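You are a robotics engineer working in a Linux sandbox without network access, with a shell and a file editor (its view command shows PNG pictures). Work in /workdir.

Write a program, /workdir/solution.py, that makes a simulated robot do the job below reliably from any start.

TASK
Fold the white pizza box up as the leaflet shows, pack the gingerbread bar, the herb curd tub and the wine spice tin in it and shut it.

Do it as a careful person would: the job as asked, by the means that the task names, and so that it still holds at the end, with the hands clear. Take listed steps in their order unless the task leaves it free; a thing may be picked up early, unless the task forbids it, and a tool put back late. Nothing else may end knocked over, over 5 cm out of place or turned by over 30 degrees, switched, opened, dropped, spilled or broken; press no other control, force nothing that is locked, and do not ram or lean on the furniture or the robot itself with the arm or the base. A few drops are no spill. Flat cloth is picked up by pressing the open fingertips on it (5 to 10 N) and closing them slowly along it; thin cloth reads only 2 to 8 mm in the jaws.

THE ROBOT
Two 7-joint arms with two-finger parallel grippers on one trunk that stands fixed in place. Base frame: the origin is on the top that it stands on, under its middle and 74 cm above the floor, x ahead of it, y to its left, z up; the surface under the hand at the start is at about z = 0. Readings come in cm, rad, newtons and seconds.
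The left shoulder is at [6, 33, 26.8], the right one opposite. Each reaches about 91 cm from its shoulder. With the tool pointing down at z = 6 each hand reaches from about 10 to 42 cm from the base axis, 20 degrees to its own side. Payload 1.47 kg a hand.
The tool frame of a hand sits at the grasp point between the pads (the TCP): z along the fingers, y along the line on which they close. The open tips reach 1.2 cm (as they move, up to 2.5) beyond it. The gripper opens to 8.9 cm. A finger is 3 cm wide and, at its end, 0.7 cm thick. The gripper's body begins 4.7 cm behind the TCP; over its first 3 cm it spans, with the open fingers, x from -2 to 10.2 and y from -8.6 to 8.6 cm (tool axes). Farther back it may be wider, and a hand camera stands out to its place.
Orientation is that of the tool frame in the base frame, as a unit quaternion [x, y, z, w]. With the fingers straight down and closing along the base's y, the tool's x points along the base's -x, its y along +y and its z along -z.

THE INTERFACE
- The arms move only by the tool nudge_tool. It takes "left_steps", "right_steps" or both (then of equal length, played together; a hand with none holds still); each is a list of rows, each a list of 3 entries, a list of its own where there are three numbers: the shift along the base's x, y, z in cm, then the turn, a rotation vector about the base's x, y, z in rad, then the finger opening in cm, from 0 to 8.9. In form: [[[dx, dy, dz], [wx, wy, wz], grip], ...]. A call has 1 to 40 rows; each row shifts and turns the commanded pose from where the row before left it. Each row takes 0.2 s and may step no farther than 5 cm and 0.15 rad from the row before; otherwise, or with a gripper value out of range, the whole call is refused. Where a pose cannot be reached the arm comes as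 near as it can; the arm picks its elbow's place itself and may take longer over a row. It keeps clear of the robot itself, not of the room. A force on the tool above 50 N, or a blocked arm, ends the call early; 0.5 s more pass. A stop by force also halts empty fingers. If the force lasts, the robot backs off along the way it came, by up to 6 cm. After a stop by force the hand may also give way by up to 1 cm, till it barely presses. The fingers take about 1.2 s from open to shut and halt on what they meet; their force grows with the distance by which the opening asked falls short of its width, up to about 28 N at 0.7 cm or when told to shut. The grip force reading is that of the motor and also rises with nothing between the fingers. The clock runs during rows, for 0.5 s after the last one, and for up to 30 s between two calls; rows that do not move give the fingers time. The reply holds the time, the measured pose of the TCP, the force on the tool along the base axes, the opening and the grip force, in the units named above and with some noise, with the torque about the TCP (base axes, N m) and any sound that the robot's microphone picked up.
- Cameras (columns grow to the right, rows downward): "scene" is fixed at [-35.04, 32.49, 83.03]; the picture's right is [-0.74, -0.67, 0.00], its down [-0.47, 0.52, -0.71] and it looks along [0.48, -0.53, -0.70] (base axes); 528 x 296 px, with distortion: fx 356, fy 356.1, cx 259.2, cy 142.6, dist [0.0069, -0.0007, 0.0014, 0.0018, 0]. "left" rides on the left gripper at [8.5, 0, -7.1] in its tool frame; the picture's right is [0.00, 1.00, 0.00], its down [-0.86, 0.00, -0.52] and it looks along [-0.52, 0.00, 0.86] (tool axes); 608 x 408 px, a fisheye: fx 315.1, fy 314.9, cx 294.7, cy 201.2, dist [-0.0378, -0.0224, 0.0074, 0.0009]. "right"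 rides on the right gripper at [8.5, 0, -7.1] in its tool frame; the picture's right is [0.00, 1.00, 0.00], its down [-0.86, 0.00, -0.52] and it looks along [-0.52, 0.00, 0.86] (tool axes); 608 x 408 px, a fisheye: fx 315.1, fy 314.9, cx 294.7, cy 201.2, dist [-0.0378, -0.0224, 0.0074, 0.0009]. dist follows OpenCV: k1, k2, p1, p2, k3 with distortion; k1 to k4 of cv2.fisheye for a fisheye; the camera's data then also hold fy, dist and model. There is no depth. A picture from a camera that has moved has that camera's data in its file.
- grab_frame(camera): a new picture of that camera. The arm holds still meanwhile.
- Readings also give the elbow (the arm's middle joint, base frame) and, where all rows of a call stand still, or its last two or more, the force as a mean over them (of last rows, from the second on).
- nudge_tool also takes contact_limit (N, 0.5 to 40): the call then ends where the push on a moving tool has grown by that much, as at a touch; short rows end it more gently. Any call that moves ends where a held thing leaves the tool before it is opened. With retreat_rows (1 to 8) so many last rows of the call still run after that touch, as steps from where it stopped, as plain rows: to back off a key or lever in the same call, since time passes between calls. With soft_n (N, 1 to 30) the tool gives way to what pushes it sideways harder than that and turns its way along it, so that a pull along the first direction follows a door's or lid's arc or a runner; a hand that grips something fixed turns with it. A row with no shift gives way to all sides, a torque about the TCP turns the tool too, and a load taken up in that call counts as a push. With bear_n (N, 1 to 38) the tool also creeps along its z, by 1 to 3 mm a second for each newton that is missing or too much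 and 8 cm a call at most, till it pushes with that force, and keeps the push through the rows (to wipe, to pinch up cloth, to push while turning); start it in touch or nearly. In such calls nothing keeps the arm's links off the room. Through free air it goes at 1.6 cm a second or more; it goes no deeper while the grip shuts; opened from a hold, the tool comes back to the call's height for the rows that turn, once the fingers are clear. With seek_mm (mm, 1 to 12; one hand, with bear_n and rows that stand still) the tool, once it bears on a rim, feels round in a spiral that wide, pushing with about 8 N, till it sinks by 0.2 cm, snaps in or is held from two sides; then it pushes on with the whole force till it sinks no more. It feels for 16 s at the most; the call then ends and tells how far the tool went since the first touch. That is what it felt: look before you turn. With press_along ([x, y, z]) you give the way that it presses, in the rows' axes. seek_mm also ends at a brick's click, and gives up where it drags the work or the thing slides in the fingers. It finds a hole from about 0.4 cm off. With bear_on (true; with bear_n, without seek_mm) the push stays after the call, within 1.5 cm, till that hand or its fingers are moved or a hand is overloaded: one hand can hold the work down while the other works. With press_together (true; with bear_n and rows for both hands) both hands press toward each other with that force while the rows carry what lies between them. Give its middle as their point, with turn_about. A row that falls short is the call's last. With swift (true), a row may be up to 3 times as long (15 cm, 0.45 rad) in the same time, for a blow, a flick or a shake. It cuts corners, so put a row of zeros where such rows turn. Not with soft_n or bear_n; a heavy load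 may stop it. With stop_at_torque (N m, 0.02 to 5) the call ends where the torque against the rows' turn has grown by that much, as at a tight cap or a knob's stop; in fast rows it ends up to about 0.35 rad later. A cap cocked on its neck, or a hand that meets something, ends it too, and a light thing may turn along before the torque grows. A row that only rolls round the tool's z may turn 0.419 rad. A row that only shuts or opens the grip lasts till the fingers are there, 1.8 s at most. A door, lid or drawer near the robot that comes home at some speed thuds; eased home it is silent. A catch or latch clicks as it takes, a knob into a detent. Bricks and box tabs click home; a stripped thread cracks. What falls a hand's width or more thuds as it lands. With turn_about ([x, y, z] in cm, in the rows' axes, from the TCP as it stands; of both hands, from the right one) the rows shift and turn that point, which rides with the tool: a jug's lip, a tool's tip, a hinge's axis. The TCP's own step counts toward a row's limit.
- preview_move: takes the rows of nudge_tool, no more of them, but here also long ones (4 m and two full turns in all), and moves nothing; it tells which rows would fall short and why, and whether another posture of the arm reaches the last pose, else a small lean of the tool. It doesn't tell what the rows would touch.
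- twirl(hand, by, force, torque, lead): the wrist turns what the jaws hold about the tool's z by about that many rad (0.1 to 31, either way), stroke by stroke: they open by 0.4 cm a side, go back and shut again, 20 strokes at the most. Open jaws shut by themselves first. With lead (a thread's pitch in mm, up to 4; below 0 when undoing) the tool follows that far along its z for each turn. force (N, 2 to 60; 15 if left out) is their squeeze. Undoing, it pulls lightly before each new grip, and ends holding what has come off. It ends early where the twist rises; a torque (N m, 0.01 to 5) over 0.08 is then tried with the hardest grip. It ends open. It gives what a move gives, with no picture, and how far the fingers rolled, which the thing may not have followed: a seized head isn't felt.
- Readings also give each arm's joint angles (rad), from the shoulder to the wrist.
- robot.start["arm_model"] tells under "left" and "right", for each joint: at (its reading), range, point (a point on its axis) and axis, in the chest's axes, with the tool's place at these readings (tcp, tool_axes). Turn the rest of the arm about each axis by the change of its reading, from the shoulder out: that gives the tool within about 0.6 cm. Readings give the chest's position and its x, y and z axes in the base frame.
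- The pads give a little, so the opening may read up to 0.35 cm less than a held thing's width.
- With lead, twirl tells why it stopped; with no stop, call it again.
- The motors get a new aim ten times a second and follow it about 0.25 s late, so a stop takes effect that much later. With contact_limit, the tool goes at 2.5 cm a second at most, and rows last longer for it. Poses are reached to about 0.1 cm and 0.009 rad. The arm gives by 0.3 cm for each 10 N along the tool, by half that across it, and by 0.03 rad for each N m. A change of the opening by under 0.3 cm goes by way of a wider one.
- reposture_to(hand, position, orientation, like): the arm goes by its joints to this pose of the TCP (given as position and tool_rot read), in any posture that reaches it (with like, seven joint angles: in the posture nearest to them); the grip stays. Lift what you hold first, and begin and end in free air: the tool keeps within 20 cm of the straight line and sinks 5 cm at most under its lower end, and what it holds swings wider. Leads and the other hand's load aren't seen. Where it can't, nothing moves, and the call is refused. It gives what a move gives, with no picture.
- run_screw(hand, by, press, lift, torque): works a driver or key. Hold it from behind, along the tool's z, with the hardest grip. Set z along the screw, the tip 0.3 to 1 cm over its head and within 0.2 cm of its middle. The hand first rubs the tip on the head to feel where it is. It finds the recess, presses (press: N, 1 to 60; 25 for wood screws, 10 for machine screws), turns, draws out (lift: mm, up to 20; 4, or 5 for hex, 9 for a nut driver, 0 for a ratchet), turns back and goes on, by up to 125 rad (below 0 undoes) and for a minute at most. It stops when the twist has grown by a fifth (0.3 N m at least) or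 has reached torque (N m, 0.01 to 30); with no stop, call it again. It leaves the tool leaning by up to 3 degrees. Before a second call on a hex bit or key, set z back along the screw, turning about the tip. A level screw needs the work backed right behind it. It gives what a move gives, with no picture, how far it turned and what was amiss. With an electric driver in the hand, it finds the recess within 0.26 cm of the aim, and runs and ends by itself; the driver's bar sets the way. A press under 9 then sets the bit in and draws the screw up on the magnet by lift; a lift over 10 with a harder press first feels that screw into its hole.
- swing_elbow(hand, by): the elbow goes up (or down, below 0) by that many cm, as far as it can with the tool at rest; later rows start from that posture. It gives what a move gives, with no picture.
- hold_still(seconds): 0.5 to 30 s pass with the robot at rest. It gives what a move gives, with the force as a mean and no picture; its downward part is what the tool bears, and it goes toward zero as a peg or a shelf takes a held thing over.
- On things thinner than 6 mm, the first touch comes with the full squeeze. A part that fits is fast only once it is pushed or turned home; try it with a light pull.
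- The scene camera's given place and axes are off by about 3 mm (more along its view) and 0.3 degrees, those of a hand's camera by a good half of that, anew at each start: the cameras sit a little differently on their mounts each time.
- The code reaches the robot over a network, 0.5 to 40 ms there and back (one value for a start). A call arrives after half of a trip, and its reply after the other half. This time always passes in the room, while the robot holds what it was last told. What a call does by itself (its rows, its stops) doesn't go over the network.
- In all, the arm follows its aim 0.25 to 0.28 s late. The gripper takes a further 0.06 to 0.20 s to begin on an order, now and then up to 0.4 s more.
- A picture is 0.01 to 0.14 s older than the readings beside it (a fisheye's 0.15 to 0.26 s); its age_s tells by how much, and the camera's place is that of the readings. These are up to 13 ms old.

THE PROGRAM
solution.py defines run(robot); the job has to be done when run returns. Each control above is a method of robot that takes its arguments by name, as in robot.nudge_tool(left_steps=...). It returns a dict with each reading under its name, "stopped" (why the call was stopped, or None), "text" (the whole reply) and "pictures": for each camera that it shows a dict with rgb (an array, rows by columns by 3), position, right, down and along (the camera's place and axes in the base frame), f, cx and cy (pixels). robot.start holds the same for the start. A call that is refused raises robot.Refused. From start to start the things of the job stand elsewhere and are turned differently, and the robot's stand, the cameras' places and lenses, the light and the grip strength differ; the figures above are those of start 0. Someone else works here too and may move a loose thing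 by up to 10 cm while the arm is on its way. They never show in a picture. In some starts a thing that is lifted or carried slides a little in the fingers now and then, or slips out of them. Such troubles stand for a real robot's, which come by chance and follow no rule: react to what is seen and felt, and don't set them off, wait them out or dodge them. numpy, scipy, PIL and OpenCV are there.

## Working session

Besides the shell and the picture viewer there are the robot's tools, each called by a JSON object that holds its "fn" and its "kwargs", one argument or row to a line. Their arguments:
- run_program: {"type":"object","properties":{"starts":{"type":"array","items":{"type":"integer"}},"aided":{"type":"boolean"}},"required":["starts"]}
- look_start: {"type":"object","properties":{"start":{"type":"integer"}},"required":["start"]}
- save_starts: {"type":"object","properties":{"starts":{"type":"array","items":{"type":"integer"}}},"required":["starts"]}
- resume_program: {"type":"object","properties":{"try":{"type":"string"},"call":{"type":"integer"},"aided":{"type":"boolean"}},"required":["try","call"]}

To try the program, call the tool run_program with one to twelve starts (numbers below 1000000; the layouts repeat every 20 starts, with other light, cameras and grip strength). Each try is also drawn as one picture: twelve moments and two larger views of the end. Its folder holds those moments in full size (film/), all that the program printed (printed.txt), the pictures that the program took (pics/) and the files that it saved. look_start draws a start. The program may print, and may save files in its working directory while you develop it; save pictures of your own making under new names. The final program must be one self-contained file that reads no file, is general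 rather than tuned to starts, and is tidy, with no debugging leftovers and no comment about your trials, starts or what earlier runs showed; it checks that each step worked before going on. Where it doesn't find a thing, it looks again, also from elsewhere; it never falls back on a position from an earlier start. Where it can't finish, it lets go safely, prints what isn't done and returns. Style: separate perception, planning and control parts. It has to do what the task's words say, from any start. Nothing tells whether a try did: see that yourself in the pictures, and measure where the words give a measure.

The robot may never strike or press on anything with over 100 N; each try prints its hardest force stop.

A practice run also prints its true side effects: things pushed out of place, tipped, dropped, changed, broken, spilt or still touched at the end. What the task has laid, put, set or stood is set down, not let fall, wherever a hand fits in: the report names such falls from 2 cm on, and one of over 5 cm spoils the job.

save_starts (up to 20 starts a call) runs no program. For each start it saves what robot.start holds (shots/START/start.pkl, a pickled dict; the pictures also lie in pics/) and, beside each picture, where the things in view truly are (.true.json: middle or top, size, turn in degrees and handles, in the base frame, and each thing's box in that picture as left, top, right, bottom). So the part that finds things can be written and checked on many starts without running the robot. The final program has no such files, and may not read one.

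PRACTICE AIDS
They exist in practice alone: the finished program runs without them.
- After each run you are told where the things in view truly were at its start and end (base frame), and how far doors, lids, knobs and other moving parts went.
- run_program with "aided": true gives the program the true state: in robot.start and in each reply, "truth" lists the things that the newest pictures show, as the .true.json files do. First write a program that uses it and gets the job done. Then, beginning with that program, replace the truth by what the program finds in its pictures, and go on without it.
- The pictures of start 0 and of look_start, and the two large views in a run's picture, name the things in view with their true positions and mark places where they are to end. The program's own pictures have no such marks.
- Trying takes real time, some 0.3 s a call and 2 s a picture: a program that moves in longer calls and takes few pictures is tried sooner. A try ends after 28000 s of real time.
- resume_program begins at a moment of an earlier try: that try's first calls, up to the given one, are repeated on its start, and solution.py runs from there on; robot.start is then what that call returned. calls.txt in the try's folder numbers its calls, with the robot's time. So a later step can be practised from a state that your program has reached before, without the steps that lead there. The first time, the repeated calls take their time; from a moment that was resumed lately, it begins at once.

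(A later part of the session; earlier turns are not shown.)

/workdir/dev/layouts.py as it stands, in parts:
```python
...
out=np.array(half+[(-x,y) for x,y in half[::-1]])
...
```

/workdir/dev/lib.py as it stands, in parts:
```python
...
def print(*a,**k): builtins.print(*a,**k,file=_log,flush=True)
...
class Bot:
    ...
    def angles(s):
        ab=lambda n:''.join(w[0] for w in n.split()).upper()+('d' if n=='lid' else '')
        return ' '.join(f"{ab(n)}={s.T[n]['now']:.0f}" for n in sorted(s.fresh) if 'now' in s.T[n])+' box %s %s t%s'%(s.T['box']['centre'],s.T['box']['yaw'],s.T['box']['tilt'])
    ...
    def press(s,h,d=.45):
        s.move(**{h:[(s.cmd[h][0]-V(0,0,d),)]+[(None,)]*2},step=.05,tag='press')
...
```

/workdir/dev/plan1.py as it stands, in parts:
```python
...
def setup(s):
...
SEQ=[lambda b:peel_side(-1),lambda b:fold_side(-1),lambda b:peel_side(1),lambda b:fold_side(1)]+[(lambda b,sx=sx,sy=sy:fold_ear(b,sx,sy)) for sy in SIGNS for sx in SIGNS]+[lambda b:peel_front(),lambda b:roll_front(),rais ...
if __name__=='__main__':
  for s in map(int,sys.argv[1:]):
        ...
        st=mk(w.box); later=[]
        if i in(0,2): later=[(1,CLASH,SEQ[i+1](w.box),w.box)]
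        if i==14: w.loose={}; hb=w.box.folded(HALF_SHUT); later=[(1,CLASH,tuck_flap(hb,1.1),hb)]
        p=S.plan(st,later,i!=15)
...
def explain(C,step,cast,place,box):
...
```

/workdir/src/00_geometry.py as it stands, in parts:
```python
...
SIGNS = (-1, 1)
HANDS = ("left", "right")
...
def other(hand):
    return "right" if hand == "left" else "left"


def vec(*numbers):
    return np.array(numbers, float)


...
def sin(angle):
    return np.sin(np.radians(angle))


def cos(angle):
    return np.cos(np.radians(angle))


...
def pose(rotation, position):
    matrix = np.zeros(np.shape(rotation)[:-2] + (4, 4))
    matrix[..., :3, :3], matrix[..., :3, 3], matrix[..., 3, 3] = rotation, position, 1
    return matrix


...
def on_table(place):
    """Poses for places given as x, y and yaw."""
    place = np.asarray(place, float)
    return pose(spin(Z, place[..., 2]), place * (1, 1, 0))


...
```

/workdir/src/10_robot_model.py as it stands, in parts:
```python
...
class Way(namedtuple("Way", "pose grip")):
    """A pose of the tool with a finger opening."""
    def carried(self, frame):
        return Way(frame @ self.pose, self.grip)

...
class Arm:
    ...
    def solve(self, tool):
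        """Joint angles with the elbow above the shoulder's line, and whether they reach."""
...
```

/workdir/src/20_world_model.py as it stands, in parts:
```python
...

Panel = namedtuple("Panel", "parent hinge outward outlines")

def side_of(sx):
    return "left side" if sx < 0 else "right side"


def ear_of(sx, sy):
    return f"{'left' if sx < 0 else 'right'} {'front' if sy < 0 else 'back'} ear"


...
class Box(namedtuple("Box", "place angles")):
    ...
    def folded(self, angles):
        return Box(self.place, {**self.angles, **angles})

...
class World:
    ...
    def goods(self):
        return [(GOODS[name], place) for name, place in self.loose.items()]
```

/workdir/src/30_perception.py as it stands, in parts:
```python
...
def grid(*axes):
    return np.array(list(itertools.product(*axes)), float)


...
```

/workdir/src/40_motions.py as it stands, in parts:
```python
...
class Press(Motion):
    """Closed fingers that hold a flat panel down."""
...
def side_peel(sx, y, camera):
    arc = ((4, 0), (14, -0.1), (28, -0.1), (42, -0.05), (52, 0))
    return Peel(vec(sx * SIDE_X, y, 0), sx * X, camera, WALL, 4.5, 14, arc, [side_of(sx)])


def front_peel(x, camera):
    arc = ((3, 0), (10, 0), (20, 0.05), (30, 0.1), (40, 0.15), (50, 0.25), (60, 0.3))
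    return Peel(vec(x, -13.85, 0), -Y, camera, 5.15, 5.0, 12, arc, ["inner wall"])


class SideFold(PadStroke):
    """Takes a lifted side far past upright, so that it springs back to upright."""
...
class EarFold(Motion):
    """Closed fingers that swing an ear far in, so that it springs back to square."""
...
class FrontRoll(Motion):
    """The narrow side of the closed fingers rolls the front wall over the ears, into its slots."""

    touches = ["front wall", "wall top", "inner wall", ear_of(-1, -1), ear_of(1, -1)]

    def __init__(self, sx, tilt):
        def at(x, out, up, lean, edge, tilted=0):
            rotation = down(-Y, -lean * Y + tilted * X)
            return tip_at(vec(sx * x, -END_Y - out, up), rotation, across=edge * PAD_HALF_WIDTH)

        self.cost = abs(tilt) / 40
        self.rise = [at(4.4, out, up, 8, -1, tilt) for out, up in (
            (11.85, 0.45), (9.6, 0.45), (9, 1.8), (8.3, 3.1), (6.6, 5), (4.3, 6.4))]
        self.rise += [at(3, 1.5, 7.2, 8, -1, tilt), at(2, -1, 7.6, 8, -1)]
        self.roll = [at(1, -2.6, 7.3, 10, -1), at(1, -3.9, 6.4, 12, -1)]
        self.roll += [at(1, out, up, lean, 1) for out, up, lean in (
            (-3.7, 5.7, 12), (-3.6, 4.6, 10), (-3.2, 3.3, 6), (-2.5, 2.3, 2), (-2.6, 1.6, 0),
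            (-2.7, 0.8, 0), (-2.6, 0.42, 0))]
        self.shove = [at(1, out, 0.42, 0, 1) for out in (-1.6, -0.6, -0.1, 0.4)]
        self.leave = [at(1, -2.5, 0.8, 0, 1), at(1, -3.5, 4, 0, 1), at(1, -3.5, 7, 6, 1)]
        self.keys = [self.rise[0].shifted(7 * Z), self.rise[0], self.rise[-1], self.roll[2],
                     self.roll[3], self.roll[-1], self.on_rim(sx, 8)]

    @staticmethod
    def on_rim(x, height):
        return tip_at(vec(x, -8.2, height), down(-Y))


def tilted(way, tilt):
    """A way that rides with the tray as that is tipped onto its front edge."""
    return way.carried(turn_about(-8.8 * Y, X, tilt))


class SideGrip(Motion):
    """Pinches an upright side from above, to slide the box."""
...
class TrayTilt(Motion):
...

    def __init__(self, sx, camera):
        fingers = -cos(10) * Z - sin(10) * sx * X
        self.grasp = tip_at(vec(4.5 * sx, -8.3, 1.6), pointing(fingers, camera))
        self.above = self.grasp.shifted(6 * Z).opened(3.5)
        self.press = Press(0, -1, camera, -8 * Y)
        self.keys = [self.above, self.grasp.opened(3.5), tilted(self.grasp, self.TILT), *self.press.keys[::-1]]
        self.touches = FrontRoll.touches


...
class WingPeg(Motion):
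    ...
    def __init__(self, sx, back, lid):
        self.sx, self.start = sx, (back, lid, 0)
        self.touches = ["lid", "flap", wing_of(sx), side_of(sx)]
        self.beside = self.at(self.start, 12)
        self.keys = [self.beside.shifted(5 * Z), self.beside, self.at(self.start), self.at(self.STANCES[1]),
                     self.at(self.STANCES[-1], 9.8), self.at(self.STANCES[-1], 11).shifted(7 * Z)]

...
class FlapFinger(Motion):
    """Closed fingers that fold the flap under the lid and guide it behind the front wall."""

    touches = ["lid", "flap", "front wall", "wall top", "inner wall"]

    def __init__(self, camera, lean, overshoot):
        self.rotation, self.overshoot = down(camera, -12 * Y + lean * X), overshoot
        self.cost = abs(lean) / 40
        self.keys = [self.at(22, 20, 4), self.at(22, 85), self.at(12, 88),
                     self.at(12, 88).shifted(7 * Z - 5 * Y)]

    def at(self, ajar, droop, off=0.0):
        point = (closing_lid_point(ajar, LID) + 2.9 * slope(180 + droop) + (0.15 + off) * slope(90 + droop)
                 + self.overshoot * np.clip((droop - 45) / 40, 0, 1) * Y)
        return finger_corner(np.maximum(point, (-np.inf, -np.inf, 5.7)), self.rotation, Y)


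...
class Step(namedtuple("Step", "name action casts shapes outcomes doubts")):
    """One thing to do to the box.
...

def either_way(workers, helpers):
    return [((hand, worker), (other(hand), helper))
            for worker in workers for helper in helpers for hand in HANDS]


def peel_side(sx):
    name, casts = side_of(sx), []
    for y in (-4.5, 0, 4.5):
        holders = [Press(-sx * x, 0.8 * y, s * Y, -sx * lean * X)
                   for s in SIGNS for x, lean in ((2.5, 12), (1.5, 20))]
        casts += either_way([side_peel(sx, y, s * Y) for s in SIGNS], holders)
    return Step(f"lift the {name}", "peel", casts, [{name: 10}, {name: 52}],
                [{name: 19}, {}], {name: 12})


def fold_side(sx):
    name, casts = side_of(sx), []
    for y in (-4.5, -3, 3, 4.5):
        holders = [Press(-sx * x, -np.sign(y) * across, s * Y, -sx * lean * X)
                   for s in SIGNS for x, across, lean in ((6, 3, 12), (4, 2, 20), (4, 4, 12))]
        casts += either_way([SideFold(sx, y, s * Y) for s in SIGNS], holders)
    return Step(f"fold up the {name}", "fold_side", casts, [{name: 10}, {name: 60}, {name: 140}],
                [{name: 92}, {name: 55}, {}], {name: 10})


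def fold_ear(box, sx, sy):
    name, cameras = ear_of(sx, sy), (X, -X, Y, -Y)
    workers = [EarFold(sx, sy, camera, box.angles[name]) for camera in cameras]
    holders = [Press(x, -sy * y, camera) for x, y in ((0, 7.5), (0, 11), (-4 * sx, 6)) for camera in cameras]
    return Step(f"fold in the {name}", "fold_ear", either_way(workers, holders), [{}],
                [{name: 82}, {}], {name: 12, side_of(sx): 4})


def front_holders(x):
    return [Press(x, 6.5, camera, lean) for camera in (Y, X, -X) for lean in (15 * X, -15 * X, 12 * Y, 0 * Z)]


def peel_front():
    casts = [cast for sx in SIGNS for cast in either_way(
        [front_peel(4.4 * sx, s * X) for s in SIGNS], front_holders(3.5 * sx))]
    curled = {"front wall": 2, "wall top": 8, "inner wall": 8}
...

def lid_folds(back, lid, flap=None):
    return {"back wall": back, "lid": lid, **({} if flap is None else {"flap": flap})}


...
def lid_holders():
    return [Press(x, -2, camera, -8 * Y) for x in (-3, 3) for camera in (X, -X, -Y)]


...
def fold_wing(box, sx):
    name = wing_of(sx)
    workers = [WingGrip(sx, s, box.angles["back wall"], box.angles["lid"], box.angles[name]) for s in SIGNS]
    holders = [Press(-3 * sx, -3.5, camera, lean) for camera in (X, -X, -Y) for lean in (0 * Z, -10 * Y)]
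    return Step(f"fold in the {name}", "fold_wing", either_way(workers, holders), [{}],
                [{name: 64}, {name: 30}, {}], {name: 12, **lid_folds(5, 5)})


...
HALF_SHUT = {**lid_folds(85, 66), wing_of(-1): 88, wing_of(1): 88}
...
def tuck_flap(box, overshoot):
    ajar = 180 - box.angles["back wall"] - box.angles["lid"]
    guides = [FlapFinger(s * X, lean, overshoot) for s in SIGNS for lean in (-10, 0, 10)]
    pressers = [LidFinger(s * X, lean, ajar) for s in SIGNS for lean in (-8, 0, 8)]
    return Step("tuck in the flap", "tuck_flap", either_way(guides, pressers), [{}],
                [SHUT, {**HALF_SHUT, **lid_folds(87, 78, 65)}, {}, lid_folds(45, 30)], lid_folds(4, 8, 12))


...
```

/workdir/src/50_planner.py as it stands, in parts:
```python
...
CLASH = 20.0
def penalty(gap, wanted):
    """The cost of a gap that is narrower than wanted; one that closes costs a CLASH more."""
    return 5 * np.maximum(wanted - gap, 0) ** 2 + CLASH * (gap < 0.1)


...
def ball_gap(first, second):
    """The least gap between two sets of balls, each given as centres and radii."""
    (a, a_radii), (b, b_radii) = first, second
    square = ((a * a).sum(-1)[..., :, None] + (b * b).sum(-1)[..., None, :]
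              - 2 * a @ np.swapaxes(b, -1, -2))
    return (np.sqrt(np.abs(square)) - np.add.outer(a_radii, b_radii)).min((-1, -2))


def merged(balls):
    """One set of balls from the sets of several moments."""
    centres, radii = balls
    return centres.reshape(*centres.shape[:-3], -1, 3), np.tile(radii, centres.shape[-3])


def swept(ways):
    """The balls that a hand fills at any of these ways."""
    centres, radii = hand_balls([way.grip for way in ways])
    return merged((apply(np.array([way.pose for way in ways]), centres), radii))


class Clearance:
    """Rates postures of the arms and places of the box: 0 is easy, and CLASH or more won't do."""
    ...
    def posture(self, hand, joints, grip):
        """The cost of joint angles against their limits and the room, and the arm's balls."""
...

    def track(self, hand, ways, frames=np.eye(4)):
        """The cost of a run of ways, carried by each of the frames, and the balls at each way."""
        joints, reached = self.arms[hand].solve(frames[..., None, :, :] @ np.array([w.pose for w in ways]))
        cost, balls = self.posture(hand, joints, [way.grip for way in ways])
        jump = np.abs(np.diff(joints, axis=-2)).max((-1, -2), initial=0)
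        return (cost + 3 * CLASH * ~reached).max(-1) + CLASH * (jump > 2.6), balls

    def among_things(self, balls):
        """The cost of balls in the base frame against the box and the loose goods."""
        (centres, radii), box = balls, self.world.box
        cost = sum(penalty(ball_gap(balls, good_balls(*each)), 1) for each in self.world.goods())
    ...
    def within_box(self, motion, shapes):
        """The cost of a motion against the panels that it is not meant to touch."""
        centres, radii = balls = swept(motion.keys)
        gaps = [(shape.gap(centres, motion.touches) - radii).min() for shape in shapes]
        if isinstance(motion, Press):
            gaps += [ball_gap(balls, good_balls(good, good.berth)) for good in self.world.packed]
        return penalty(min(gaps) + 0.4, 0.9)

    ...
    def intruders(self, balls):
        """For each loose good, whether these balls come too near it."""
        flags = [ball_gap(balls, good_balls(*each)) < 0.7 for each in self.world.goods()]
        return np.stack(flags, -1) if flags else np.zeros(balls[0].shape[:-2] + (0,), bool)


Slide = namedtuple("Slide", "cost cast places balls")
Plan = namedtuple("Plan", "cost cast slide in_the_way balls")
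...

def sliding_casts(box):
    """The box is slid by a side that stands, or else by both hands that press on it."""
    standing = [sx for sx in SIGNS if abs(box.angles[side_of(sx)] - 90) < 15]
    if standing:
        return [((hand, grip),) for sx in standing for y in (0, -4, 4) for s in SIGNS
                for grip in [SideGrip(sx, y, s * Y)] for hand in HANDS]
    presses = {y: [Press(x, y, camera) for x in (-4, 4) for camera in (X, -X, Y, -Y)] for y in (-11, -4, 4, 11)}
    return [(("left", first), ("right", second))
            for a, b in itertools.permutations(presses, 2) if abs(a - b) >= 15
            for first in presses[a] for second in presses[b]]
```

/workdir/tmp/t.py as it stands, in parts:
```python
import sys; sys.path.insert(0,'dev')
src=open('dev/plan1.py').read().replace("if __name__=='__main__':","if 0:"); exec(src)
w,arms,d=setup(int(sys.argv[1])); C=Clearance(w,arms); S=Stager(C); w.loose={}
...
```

```bash
cd /workdir; python3 - <<'E'
p='src/40_motions.py'; s=open(p).read()
def rep(a,b):
    global s
    assert s.count(a)==1,(s.count(a),a); s=s.replace(a,b)
rep('''arc, ["inner wall"])''','''arc, FRONT)''')
rep('''    touches = ["front wall", "wall top", "inner wall", ear_of(-1, -1), ear_of(1, -1)]''','''    touches = [*FRONT, ear_of(-1, -1), ear_of(1, -1)]''')
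rep('''touches = ["lid", "flap", "front wall", "wall top", "inner wall"]''','''touches = ["lid", "flap", *FRONT]''')
rep('''tilted(self.grasp, self.TILT), *self.press.keys[::-1]]''','''tilted(self.grasp, self.TILT), self.press.contact]''')
rep('''    def __init__(self, sx, camera):
        fingers = -cos(10)''','''    def __init__(self, sx, camera):
        fingers = -cos(10)''')
rep('self.press = Press(0, -1, camera, -8 * Y)','self.press = Press(0, -3, camera, -8 * Y)')
a=s.index('def either_way'); b=s.index('def lid_folds')
s=s[:a]+'''def either_way(workers, helpers):
    return [((hand, worker), (other(hand), helper))
            for worker in workers for helper in helpers for hand in HANDS]


def holders(spots, leans):
    return [Press(x, y, camera, lean) for x, y in spots for lean in leans for camera in (X, -X, Y, -Y)]


def peel_side(sx):
    """The holder presses in line with the push, or else the box would turn."""
    name, casts = side_of(sx), []
    for y in (-4.5, 0, 4.5):
        casts += either_way([side_peel(sx, y, s * Y) for s in SIGNS],
                            holders([(-sx * x, 0.8 * y) for x in (1.5, 3)], [-sx * a * X for a in (8, 18)]))
    return Step(f"lift the {name}", "peel", casts, [{name: 10}, {name: 52}],
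                [{name: 19}, {}], {name: 12})


def fold_side(sx):
    name, casts = side_of(sx), []
    for y in (-4.5, 4.5):
        spots = [(-sx * x, -np.sign(y) * across) for x, across in ((5.5, 1), (4.5, 4), (2.5, 5))]
        casts += either_way([SideFold(sx, y, s * Y) for s in SIGNS],
                            holders(spots, [0 * Z, -10 * sx * X, -10 * np.sign(y) * Y]))
    return Step(f"fold up the {name}", "fold_side", casts, [{name: 10}, {name: 60}, {name: 140}],
                [{name: 92}, {name: 55}, {}], {name: 10})


def fold_ear(box, sx, sy):
    name = ear_of(sx, sy)
    workers = [EarFold(sx, sy, camera, box.angles[name]) for camera in (X, -X, Y, -Y)]
    helpers = holders([(0, -6.5 * sy), (0, -11 * sy), (-4 * sx, -5 * sy)], [0 * Z])
    return Step(f"fold in the {name}", "fold_ear", either_way(workers, helpers), [{}],
                [{name: 82}, {}], {name: 12, side_of(sx): 4})


def peel_front():
    casts = [cast for sx in SIGNS for cast in either_way(
        [front_peel(4.4 * sx, s * X) for s in SIGNS], holders([(3.5 * sx, 0), (3.5 * sx, 5)], [0 * Z]))]
    curled = dict(zip(FRONT, (2, 8, 8)))
    return Step("lift the front wall", "peel", casts, [dict(zip(FRONT, (5, 40, 0)))],
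                [curled, {}], dict.fromkeys(FRONT, 8))


def roll_front():
    def folds(*angles):
        return dict(zip(FRONT, angles))

    casts = [cast for sx in SIGNS for cast in either_way(
        [FrontRoll(sx, tilt) for tilt in (-8, 0, 8)],
        holders([(0, 7.5), (-2 * sx, 7.5)], [0 * Z, 10 * Y, 15 * X, -15 * X]))]
    return Step("roll the front wall into its slots", "roll_front", casts,
                [folds(10, 0, 0), folds(50, 10, 10), folds(90, 20, 20)],
                [folds(90, 83, 96), folds(70, 45, 45), folds(30, 15, 15), {}], folds(8, 8, 8))


'''+s[b:]
rep('''    return [Press(x, -2, camera, -8 * Y) for x in (-3, 3) for camera in (X, -X, -Y)]''','''    return holders([(-3, -3), (3, -3)], [0 * Z, -8 * Y])''')
rep('''    holders = [Press(-3 * sx, -3.5, camera, lean) for camera in (X, -X, -Y) for lean in (0 * Z, -10 * Y)]
''','')
rep('"fold_wing", either_way(workers, holders)','"fold_wing", either_way(workers, lid_holders())')
s+='''

def sliding_casts(box):
    """The box is slid by a side that stands, or else by both hands that press on it."""
    standing = [sx for sx in SIGNS if abs(box.angles[side_of(sx)] - 90) < 15]
    if standing:
        grips = [SideGrip(sx, y, s * Y) for sx in standing for y in (0, -4, 4) for s in SIGNS]
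        return [((hand, grip),) for grip in grips for hand in HANDS]
    rows = {y: holders([(-4, y), (4, y)], [0 * Z]) for y in (-11, -4, 4, 11)}
    return [cast for a, b in itertools.combinations(rows, 2) if b - a >= 15
            for cast in either_way(rows[a], rows[b])]
'''
open(p,'w').write(s)

p='src/20_world_model.py'; s=open(p).read()
rep('''Panel = namedtuple(''','''FRONT = ("front wall", "wall top", "inner wall")

Panel = namedtuple(''')
open(p,'w').write(s)

p='src/50_planner.py'; s=open(p).read()
a=s.index('Slide = namedtuple')
s=s[:a]+'''def crowding(balls):
    """The cost of the balls of one hand or two against each other."""
    return penalty(ball_gap(*balls), 1.5) if len(balls) == 2 else np.zeros(balls[0][0].shape[:-2])


Slide = namedtuple("Slide", "cost cast places balls")
Plan = namedtuple("Plan", "cost cast slide in_the_way balls")
Outlook = namedtuple("Outlook", "step box binding")


class Stager:
    """Chooses for a step its cast and the box's place, and how the box is slid there."""

    GOOD_ENOUGH = 2.0
    SLIDE_COST = 1.5
    PARK_COST = 1.5

    def __init__(self, clearance):
        self.clearance, self.world = clearance, clearance.world

    def plan(self, step, outlooks=(), may_slide=True):
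        """Outlooks are later steps that had best, or if binding must, be done at the same place."""
        box = self.world.box
        places = box.place[None]
        costs, casts = self._rate(step, box, places)
        if may_slide and costs + self._foresee([o for o in outlooks if o.binding], places) > self.GOOD_ENOUGH:
            places = np.vstack([places, self._places(box)])
            costs, casts = self._rate(step, box, places)
        best, slide = self._choose(places, costs, outlooks) if len(places) > 1 else (0, None)
        frame = on_table(places[best])
        balls = [self.clearance.lying(box.folded(shape), frame)[1] for shape in step.shapes]
        balls += [swept([key.carried(frame) for key in motion.keys]) for _, motion in casts[best]]
        balls += slide.balls if slide else []
        flags = np.any([self.clearance.intruders(each) for each in balls], 0)
        return Plan(costs[best] + (slide.cost if slide else 0), casts[best], slide,
                    [good for (good, _), flag in zip(self.world.goods(), flags) if flag], balls)

    def _places(self, box):
        """Places before the robot; the box is turned far only once its lid is off the table."""
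        turn = 120 if box.angles["back wall"] > 20 else 45
        yaws = 15 * round(box.place[2] / 15) + np.arange(-turn, turn + 1, 15)
        places = grid(np.arange(12, 35, 2), np.arange(-24, 29, 4), yaws)
        return places[self.clearance.lying(box, on_table(places))[0] < CLASH]

    def _choose(self, places, costs, outlooks):
        """The index of the best place, the first being the present one, and the slide to it."""
        offsets = np.abs(places - places[0])
        totals = (costs + self.SLIDE_COST * offsets.any(1) + offsets @ (0.01, 0.01, 0.004)
                  + 0.015 * np.abs(places[:, 1]))
        short = np.union1d([0], np.argsort(totals)[:150])
        totals = totals[short] + self._foresee(outlooks, places[short])
        best, slide, least = 0, None, totals[0]
        for index in np.argsort(totals)[:15]:
            if totals[index] < least:
                candidate = self._slide(places[short[index]])
                if totals[index] + candidate.cost < least:
                    best, slide, least = short[index], candidate, totals[index] + candidate.cost
        return best, slide

    def _foresee(self, outlooks, places):
        costs = np.zeros(len(places))
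        for step, box, binding in outlooks:
            later = self._rate(step, box, places)[0]
            costs += later if binding else 0.5 * np.minimum(later, self.GOOD_ENOUGH + self.SLIDE_COST)
        return costs

    def _rate(self, step, box, places):
        """For each place, the cost of the best cast of a step, and that cast.

        The two arms are tested against each other only where all else is hopeful.
        """
        clearance, frames = self.clearance, on_table(places)
        shapes = [box.folded(shape) for shape in step.shapes]
        lying = [clearance.lying(shape, frames) for shape in shapes]
        covered = np.any([clearance.intruders(balls) for _, balls in lying], 0)
        casts, cast_costs = self._handy(step.casts, shapes)
        tracks, met = {}, {}
        for role in {role for cast in casts for role in cast}:
            tracks[role], balls = clearance.track(role[0], role[1].keys, frames)
            met[role] = covered | clearance.intruders(merged(balls))
        bounds = cast_costs[:, None] + np.max([cost for cost, _ in lying], 0) + [
            sum(tracks[role] for role in cast) + self.PARK_COST * np.any([met[role] for role in cast], 0).sum(-1)
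            for cast in casts]
        costs, chosen = np.full(len(places), np.inf), bounds.argmin(0)
        hopeful = (bounds < bounds.min() + 8) | (np.arange(len(places)) == 0)
        for index in np.argsort(bounds.min(1)):
            at = np.flatnonzero(hopeful[index] & (bounds[index] < costs - 0.1))
            if len(at):
                exact = bounds[index, at] + crowding([merged(clearance.track(hand, motion.keys, frames[at])[1])
                                                      for hand, motion in casts[index]])
                chosen[at[exact < costs[at]]] = index
                costs[at] = np.minimum(costs[at], exact)
        return np.where(np.isinf(costs), bounds.min(0) + CLASH, costs), [casts[index] for index in chosen]

    def _handy(self, casts, shapes):
        """The casts whose hands best fit the box and each other, and their costs at any place."""
        motions = {motion for cast in casts for _, motion in cast}
        own = {motion: motion.cost + self.clearance.within_box(motion, shapes) for motion in motions}
        hands = {motion: swept(motion.keys) for motion in motions}
        costs = np.array([sum(own[motion] for _, motion in cast) for cast in casts])
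        kept = costs + [crowding([hands[motion] for _, motion in cast]) for cast in casts] < costs.min() + 6
        kept |= not kept.any()
        return list(itertools.compress(casts, kept)), costs[kept]

    def _slide(self, goal):
        """The best way to slide the box to a place, straight or in a bow."""
        clearance, box = self.clearance, self.world.box
        share = np.linspace(0, 1, 13)[:, None]
        bows = grid((0, -4, 4), (0, -8, 8), (0, -15, 15))
        paths = box.place + share * (goal - box.place) + bows[:, None] * np.sin(np.pi * share)
        lying, (outlines, radii) = clearance.lying(box, on_table(paths))
        costs = (np.maximum(lying - lying[:, :1], 0).max(1) + np.abs(bows) @ (0.04, 0.04, 0.02)
                 + self.PARK_COST * clearance.intruders((outlines, radii)).any(1).sum(-1))
        kept = np.argsort(costs)[:3]
        frames = on_table(paths[kept, ::3])
        casts, cast_costs = self._handy(sliding_casts(box), [box])
        tracks, arms = {}, {}
        for role in {role for cast in casts for role in cast}:
            hand, motion = role
            ends = clearance.track(hand, motion.keys, frames[0, [0, -1]])[0].max()
            along, arms[role] = clearance.track(hand, [Way(f, 0) for f in motion.keys[-1].pose[None]], frames)
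            tracks[role] = np.maximum(ends, along.max(1))
        totals = [costs[kept] + cost + sum(tracks[role] for role in cast)
                  + crowding([merged(arms[role]) for role in cast]).max(1) for cast, cost in zip(casts, cast_costs)]
        cast, path = np.unravel_index(np.argmin(totals), np.shape(totals))
        return Slide(totals[cast][path], casts[cast], paths[kept[path]], [merged((outlines[kept[path]], radii))])
'''
# track takes poses
rep('''    def track(self, hand, ways, frames=np.eye(4)):
        """The cost of a run of ways, carried by each of the frames, and the balls at each way."""
        joints, reached = self.arms[hand].solve(frames[..., None, :, :] @ np.array([w.pose for w in ways]))
        cost, balls = self.posture(hand, joints, [way.grip for way in ways])
''','''    def track(self, hand, ways, frames=np.eye(4)):
        """The cost of a run of ways, carried by each of the frames, and the balls at each way."""
        poses = frames[..., None, :, :] @ np.array([way.pose for way in ways])
        return self.run(hand, poses, [way.grip for way in ways])

    def run(self, hand, poses, grips):
        """The cost of going through a run of poses, and the balls at each of them."""
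        joints, reached = self.arms[hand].solve(poses)
        cost, balls = self.posture(hand, joints, grips)
''')
rep('''            along, arms[role] = clearance.track(hand, [Way(f, 0) for f in motion.keys[-1].pose[None]], frames)
            tracks[role] = np.maximum(ends, along.max(1))
''','''            along, arms[role] = clearance.run(hand, frames @ motion.keys[-1].pose, 0)
            tracks[role] = np.maximum(ends, along)
''')
rep('crowding([merged(arms[role]) for role in cast]).max(1)','crowding([arms[role] for role in cast]).max(1)')
open(p,'w').write(s)

p='dev/plan1.py'; s=open(p).read()
rep("later=[(1,CLASH,SEQ[i+1](w.box),w.box)]","later=[Outlook(SEQ[i+1](w.box),w.box,True)]\n        if i in(4,5,6,8,11,12): nb=w.box.folded(st.outcomes[0]); later=[Outlook(SEQ[i+1](nb),nb,i==8)]")
rep("later=[(1,CLASH,tuck_flap(hb,1.1),hb)]","later=[Outlook(tuck_flap(hb,1.1),hb,True)]")
open(p,'w').write(s)
E
export OMP_NUM_THREADS=1 OPENBLAS_NUM_THREADS=1; (timeout 560 python3 dev/plan1.py 1 4 8 15 2 13 & timeout 560 python3 dev/plan1.py 9 10 16 19 5 17; wait)
```

```text
9 26s peelR 4.6 | sideR 14.8 | peelR 5.1 >[ 24  12 165](2.2) !win | sideR 0.3 | _earL 1.3 | _earL 2.6 >[ 34  28 120](1.9) !her | _earR 0.6 | _earR 1.8 >[ 32  20 135](0.1) | peelL 0.1 | rontL 2.4 | _lidR 29.7 >[ 20   4 180](4.1) | flapR 1.4 | wingL 0.5 >[ 18  12 255](0.3) | wingL 1.6 >[ 24  24 300](0.7) | _lidL 53.4 >[ 34  24 285](0.0) | flapR 0.0
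1 33s peelR 1.2 | sideR 2.0 | peelL 0.6 >[ 24 -12 180](0.0) | sideL 0.6 | _earL 2.2 >[ 26  -8 180](0.0) | _earL 1.7 | _earR 2.9 | _earR 4.3 >[ 32  15 165](3.0) !win | peelL 0.5 | rontL 2.1 | _lidR 2.0 | flapR 1.6 | wingL 1.8 >[ 22  16 270](1.7) !her | wingL 0.5 | _lidL 0.9 >[ 24   8 180](0.0) | flapL 1.6
10 29s peelR 2.8 | sideL 2.2 | peelR 3.5 >[ 24   8 165](1.6) !win | sideR 0.5 | _earL 1.2 | _earL 0.9 >[ 34  20 120](0.2) | _earR 0.6 | _earR 0.7 >[ 34  16 135](0.1) | peelL 0.0 | rontL 2.0 | _lidR 5.0 >[ 26   8 165](0.4) | flapR 1.2 >[ 32  24 150](0.0) | wingR 1.8 | wingL 0.8 >[26  4 45](0.0) | _lidR 2.8 >[34 12 45](0.0) | flapR 2.7
4 33s peelL 3.2 | sideR 34.5 | peelR 0.6 >[ 34   8 150](0.1) | sideR 0.3 | _earL 0.4 | _earL 1.0 >[ 34   8 135](0.0) | _earR 0.8 | _earR 0.7 | peelL 0.0 | rontL 1.9 | _lidR 1.6 >[ 34  24 165](0.0) | flapR 1.2 >[ 34  20 150](0.0) | wingR 0.8 | wingL 0.3 >[34  8 60](0.0) | _lidR 0.1 >[32  4 15](0.0) | flapR 0.6
16 24s peelL 35.4 >[ 16   8 165](32.8) !gin | sideL 1.5 | peelR 2.6 >[ 22  12 165](0.1) | sideR 6.9 | _earL 2.6 >[ 18   4 165](0.3) | _earL 5.8 >[ 22  -4 165](0.9) | _earR 2.8 >[ 20   4 165](0.4) | _earR 5.5 >[ 24  16 165](1.6) !her | peelL 1.8 >[ 22  12 150](0.3) | rontL 4.0 | _lidR 32.3 >[ 28  28 165](3.1) | flapR 2.6 >[ 16   4 180](0.1) | wingL 0.5 >[ 16  12 255](0.1) | wingL 2.0 >[ 20  -3 360](0.6) | _lidL 37.5 >[ 22   8 405](6.5) | flapL 4.5
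8 28s peelL 25.6 | sideL 94.9 | peelR 5.6 >[ 24  15 165](3.5) !her !win | sideR 1.2 | _earL 1.8 | _earL 1.1 >[ 34  16 120](0.3) | _earR 0.8 | _earR 1.3 | peelL 0.1 >[ 32  20 120](0.0) | rontL 1.8 | _lidR 11.2 >[ 24   4 165](1.7) | flapR 2.3 | wingL 0.9 >[ 28  20 285](0.8) | wingL 0.5 | _lidL 1.8 >[ 34  24 270](0.0) | flapR 0.0
19 33s peelR 5.4 >[ 18  -8 180](3.9) | sideR 2.0 | peelR 3.7 >[ 28  12 165](1.7) !her | sideR 0.3 | _earL 0.8 | _earL 0.9 >[ 34  20 120](0.2) | _earR 0.6 | _earR 0.7 >[ 34  16 135](0.1) | peelL 0.0 | rontL 2.0 | _lidR 3.8 >[ 26   4 165](0.3) | flapR 1.4 | wingL 0.5 >[ 28  24 285](0.5) | wingL 0.2 | _lidR 0.1 >[ 34   8 390](0.0) | flapR 0.7
15 29s peelL 27.1 | sideR 95.2 | peelR 5.3 >[ 24   7 165](3.3) !her !win | sideR 0.5 | _earL 1.2 | _earL 0.9 >[ 34  20 120](0.2) | _earR 0.6 | _earR 0.7 >[ 34  16 135](0.1) | peelL 0.0 | rontL 2.0 | _lidR 9.2 >[ 30  28 165](0.8) | flapL 0.9 >[34 11 45](0.4) | wingL 0.1 >[ 30  12 -60](0.0) | wingL 0.2 >[ 30  24 -75](0.0) | _lidL 1.1 >[ 34  28 -90](0.0) | flapR 1.0
5 24s peelL 3.6 >[ 20   4 165](3.0) | sideL 0.6 | peelR 0.6 >[ 24   8 165](0.1) | sideR 0.5 | _earL 1.2 | _earL 0.9 >[ 34  20 120](0.2) | _earR 0.6 | _earR 0.7 >[ 34  16 135](0.1) | peelL 0.0 | rontL 2.2 | _lidR 7.4 >[ 26   8 165](1.4) | flapR 1.1 >[ 22   0 180](0.2) | wingL 2.0 >[ 16  -4 270](0.9) | wingR 0.5 | _lidL 2.6 >[ 34  28 270](1.5) | flapR 1.0
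2 35s peelR 7.8 | sideR 7.5 | peelR 3.9 >[ 26  16 165](1.9) !win | sideR 0.3 | _earL 1.0 | _earL 1.1 >[ 34  20 135](0.0) | _earR 0.7 | _earR 0.7 | peelL 0.0 | rontL 2.1 | _lidR 3.4 >[ 30  24 165](0.4) | flapR 0.8 >[ 24  -4 180](0.2) | wingL 1.2 >[ 16   0 270](0.5) | wingR 0.8 | _lidR 29.1 >[ 20   4 240](0.1) | flapL 2.2
17 26s peelL 3.1 >[ 18   4 165](2.3) | sideL 1.1 | peelR 3.8 >[ 24  16 180](1.6) !her | sideR 0.4 | _earL 1.7 >[ 24   4 180](0.1) | _earL 4.3 >[ 34  28 135](1.7) !win | _earR 0.7 | _earR 1.1 >[ 30  20 150](0.0) | peelL 0.0 >[ 34  28 135](0.0) | rontL 1.4 | _lidR 3.0 >[ 30  24 165](0.0) | flapR 1.5 >[ 20   4 180](0.1) | wingR 1.4 | wingR 0.6 >[ 18  -4 270](0.2) | _lidR 30.5 >[ 22   4 255](1.5) | flapL 1.0
13 29s peelL 0.9 | sideL 2.9 | peelR 0.8 >[ 24  12 165](0.2) | sideR 2.9 | _earL 2.3 | _earL 4.3 >[ 34  28 120](2.1) !win | _earR 0.6 | _earR 2.2 >[ 26  16 165](0.6) | peelL 0.3 >[ 34  28 135](0.3) | rontL 1.4 | _lidR 6.8 >[ 22   8 180](0.4) | flapR 1.5 >[ 20   4 180](0.1) | wingR 1.4 | wingR 0.5 >[ 20  -8 270](0.3) | _lidL 33.8 >[ 20  -4 375](0.1) | flapR 1.5
```

```bash
cd /workdir; cat > tmp/t.py <<'E'
import sys; sys.path.insert(0,'dev')
src=open('dev/plan1.py').read().replace("if __name__=='__main__':","if 0:"); exec(src)
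want=eval(sys.argv[2]); verbose=len(sys.argv)>3
for s in eval(sys.argv[1]):
  w,arms,d=setup(s); C=Clearance(w,arms); S=Stager(C); w.loose={}; w.box=Box(vec(20,0,180),w.box.angles); out=[]
  for i,mk in enumerate(SEQ):
    st=mk(w.box)
    if i in want:
        P=S._places(w.box); c,casts=S._rate(st,w.box,P)
        if i==14:
            hb=w.box.folded(HALF_SHUT); k=np.argsort(c)[:200]; P=P[k]; casts=[casts[j] for j in k]; c2,casts2=S._rate(tuck_flap(hb,1.1),hb,P); c=c[k]+c2
        j=c.argmin(); out.append('%d:%.1f%s n%d'%(i,c[j],P[j].astype(int),(c<4).sum()))
        if verbose and c[j]>float(sys.argv[3]):
            explain(C,st,casts[j],P[j],w.box)
            if i==14: explain(C,tuck_flap(hb,1.1),casts2[j],P[j],hb)
    w.box=w.box.folded(st.outcomes[0])
  print(s,' '.join(out).replace('[ ','[').replace('  ',' '),flush=True)
E
sed -i 's/self.beside = self.at(self.start, 12)/self.beside = self.at(self.start, 10.8)/; s/self.at(self.STANCES\[-1\], 11).shifted(7 \* Z)/self.at(self.STANCES[-1], 9.8).shifted(7 * Z)/' src/40_motions.py
export OMP_NUM_THREADS=1 OPENBLAS_NUM_THREADS=1; (timeout 560 python3 tmp/t.py "(9,16,18,14,6)" "(1,3,5,7,9,10,12,14)" & timeout 560 python3 tmp/t.py "(13,17,2,8,15)" "(1,3,5,7,9,10,12,14)"; wait); python3 tmp/t.py "(9,16)" "(10,14)" 3
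```

```text
9 1:0.5[32 28 135] n47 3:0.3[24 12 165] n5 5:1.1[34 28 135] n5 7:1.4[28 16 135] n14 9:1.4[34 28 135] n35 10:25.5[20  4 180] n0 12:0.0[26 24 285] n128 14:13.5[32 28 210] n0
13 1:0.8[18 -8 195] n66 3:2.2[24 12 150] n10 5:1.1[34 28 135] n20 7:1.6[26 16 165] n13 9:1.4[34 28 135] n42 10:3.7[20 -8 195] n1 12:0.0[26 24 285] n124 14:30.1[20  0 150] n0
16 1:1.4[16  4 180] n15 3:4.1[24 16 165] n0 5:4.5[20 -4 180] n0 7:2.4[24 16 165] n2 9:1.9[30 28 135] n15 10:29.2[28 28 165] n0 12:0.0[28 28 300] n32 14:33.9[20 12 270] n0
17 1:0.4[30 28 150] n106 3:0.4[24 16 180] n24 5:1.1[34 28 135] n20 7:1.1[30 20 150] n31 9:1.4[34 28 135] n74 10:3.0[30 24 165] n4 12:0.0[26 24 285] n176 14:28.6[20  8 180] n0
18 1:1.4[16  4 180] n44 3:3.5[26 -20 180] n4 5:1.9[24 -8 180] n15 7:3.0[24 16 165] n5 9:1.4[32 28 135] n20 10:10.5[20 -8 195] n0 12:0.0[30 28 300] n72 14:34.8[20  0 150] n0
2 1:0.3[24 16 165] n85 3:0.2[28 16 165] n21 5:1.1[34 20 135] n6 7:0.7[34 20 135] n29 9:2.1[34 20 135] n54 10:3.0[30 24 165] n2 12:0.0[20 16 255] n195 14:6.5[22  8 180] n0
14 1:0.8[18 -8 195] n50 3:0.7[24 -16 180] n9 5:1.9[24 -8 180] n13 7:2.1[24  8 180] n11 9:2.4[26 -16 180] n28 10:2.1[28 -24 180] n11 12:0.2[18 16 255] n120 14:30.9[20  0 150] n0
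8 1:0.3[24 16 165] n81 3:0.2[26 12 150] n25 5:1.0[34 12 135] n6 7:0.6[34 16 135] n27 9:1.9[30  8 135] n52 10:9.5[24  4 165] n0 12:0.0[24 20 270] n204 14:0.6[32 20 195] n4
6 1:0.4[20 -8 195] n153 3:0.3[26 20 180] n50 5:1.1[34 28 135] n40 7:1.1[30 20 150] n42 9:1.4[34 28 135] n95 10:2.7[32 24 165] n6 12:0.0[24 20 270] n222 14:3.1[22  8 180] n1
15 1:0.4[20  8 165] n90 3:0.2[26 12 150] n24 5:1.1[34 20 135] n8 7:0.6[34 16 135] n27 9:1.9[30  8 135] n53 10:8.4[30 28 165] n0 12:0.0[24 20 270] n205 14:0.6[32 20 195] n4
  raise the back wall and the lid [ 20.   4. 180.] lying [0.1, 0.0, 0.0, 0.0]
    right FlapGrip tip[-2.  29.3 11.6] cam[-0.9 -0.3 -0.3] own 0.0 box 17.0(k4 b3) c [0.2 0.  0.  0.  0.  0.  0.  0.  0. ] leaf 1.8 mast 18.0 ped 8.3 tab 9.8 j5 [0.4 0.5 0.5 0.4 0.4 0.3 0.5 0.6 0.5] j6 [1.6 1.4 1.4 1.4 1.4 1.5 1.4 1.5 1.7] j7 [-0.8 -0.8 -0.6  0.3  0.6  0.8  0.2 -0.5 -0.5] 
    left TrayTilt tip[-4.5 -8.3  1.6] cam[-1.   0.  -0.2] own 0.0 box 1.3(k1 b5) c [ 0.   0.   0.8 24.3] leaf 3.5 mast 9.7 ped 2.7 tab 3.8 j5 [0.2 0.2 0.9 0.3] j6 [0.8 0.6 0.5 0.2] j7 [ 0.6  0.6 -0.2  0.8] 
    hands 1.6 arms 1.1 (np.int64(5), np.int64(12)) (np.int64(0), np.int64(20))
  lower the lid with its wings inside [ 32.  28. 210.] lying [0.0, 0.0, 0.0]
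    left WingPeg tip[-12.3  17.   12.8] cam[-1.   0.  -0.1] own 0.0 box 3.7(k4 b0) c [5.2 5.2 0.  0.  0.  0. ] leaf 6.1 mast 18.3 ped 14.0 tab 9.7 j5 [0.1 0.1 0.1 0.1 0.  0. ] j6 [1.1 1.  1.  1.  0.7 1. ] j7 [0.8 0.7 0.8 0.6 0.3 0.4] 
    right WingPeg tip[12.3 17.  12.8] cam[ 1.   0.  -0.1] own 0.0 box 3.7(k4 b1) c [0. 0. 0. 0. 0. 0.] leaf 5.3 mast 5.1 ped 3.1 tab 9.7 j5 [-0.1 -0.1 -0.1 -0.1 -0.1 -0.1] j6 [0.9 0.8 0.8 0.9 0.8 1. ] j7 [-2.6 -2.6 -2.6 -2.4 -2.2 -2.3] 
    hands 6.5 arms 0.3 (np.int64(4), np.int64(30)) (np.int64(5), np.int64(18))
  tuck in the flap [ 32.  28. 210.] lying [0.0]
    left FlapFinger tip[ 0.  -6.2  8.1] cam[-1.   0.  -0.2] own 0.2 box 1.9(k2 b2) c [0.  0.6 1.2 0.1] leaf 24.6 mast 17.9 ped 4.7 tab 8.7 j5 [0.2 0.3 0.3 0.2] j6 [1.2 0.9 0.8 1.2] j7 [-0.   0.1  0.  -0.1] 
    right LidFinger tip[0.  4.6 5.7] cam[-1.  0.  0.] own 0.0 box 3.8(k1 b1) c [0. 0. 0.] leaf 7.0 mast 13.2 ped 20.0 tab 8.9 j5 [0.2 0.3 0.2] j6 [0.9 0.8 0.9] j7 [0.3 0.4 0.4] 
    hands 3.5 arms 3.5 (np.int64(1), np.int64(9)) (np.int64(1), np.int64(8))
9 10:25.5[20  4 180] n0 14:13.5[32 28 210] n0
  raise the back wall and the lid [ 28.  28. 165.] lying [0.7, 0.0, 0.0, 0.0]
    right FlapGrip tip[-2.  29.3 11.6] cam[-0.9 -0.3 -0.3] own 0.0 box 17.0(k4 b3) c [0.  0.  0.  0.  0.  0.  0.  0.  0.2] leaf 2.8 mast 14.0 ped 3.0 tab 9.8 j5 [1.1 1.4 1.3 0.6 0.5 0.4 0.7 1.2 1. ] j6 [1.1 0.8 0.8 1.  1.3 1.6 0.9 0.8 1. ] j7 [-0.2 -0.3 -0.1  0.8  1.1  1.3  0.7  0.1  0.1] 
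    left TrayTilt tip[-4.5 -8.3  1.6] cam[-1.   0.  -0.2] own 0.0 box 1.3(k1 b5) c [ 0.   0.   0.  23.6] leaf 7.6 mast 18.3 ped 2.9 tab 3.8 j5 [-0.1 -0.1  0.3  0.3] j6 [0.9 0.6 0.8 0.5] j7 [-0.2 -0.2 -0.8 -0.5] 
    hands 1.6 arms 0.5 (np.int64(5), np.int64(8)) (np.int64(1), np.int64(23))
  lower the lid with its wings inside [ 20.  12. 270.] lying [2.3, 0.0, 0.0]
    right WingPeg tip[-12.3  17.   12.8] cam[-1.   0.  -0.1] own 0.0 box 3.7(k4 b0) c [0.  0.  0.  0.  1.7 1.7] leaf 5.3 mast 3.7 ped 0.9 tab 9.7 j5 [-0. -0. -0. -0. -0. -0.] j6 [1.5 1.3 1.2 1.1 1.  1.2] j7 [-0.5 -0.5 -0.5 -0.3 -0.2 -0.2] 
    left WingPeg tip[12.3 17.  12.8] cam[ 1.   0.  -0.1] own 0.0 box 3.7(k4 b1) c [0.  6.9 1.  0.  0.  0. ] leaf 0.8 mast 4.9 ped 13.9 tab 9.7 j5 [-0.1 -0.1 -0.1 -0.1 -0.  -0. ] j6 [1.1 1.  0.9 1.  0.7 1. ] j7 [-0.7 -0.7 -0.7 -0.5 -0.3 -0.3] 
    hands 6.5 arms -7.4 (np.int64(4), np.int64(24)) (np.int64(5), np.int64(23))
  tuck in the flap [ 20.  12. 270.] lying [0.0]
    left FlapFinger tip[-0.  -6.2  8.1] cam[ 1.   0.  -0.2] own 0.2 box 1.9(k2 b3) c [0.9 0.4 0.8 2.8] leaf 21.9 mast 0.8 ped 6.9 tab 8.7 j5 [-0.2 -0.3 -0.3 -0.2] j6 [1.2 1.  0.8 1.2] j7 [0.2 0.1 0.1 0.2] 
    right LidFinger tip[0.  4.6 5.7] cam[1. 0. 0.] own 0.0 box 3.8(k1 b0) c [0. 0. 0.] leaf 9.3 mast 12.6 ped 18.2 tab 8.9 j5 [0.2 0.2 0.2] j6 [1.  0.9 1. ] j7 [2.5 2.5 2.5] 
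    hands 3.5 arms 3.5 (np.int64(1), np.int64(8)) (np.int64(1), np.int64(9))
16 10:29.2[28 28 165] n0 14:33.9[20 12 270] n0
```

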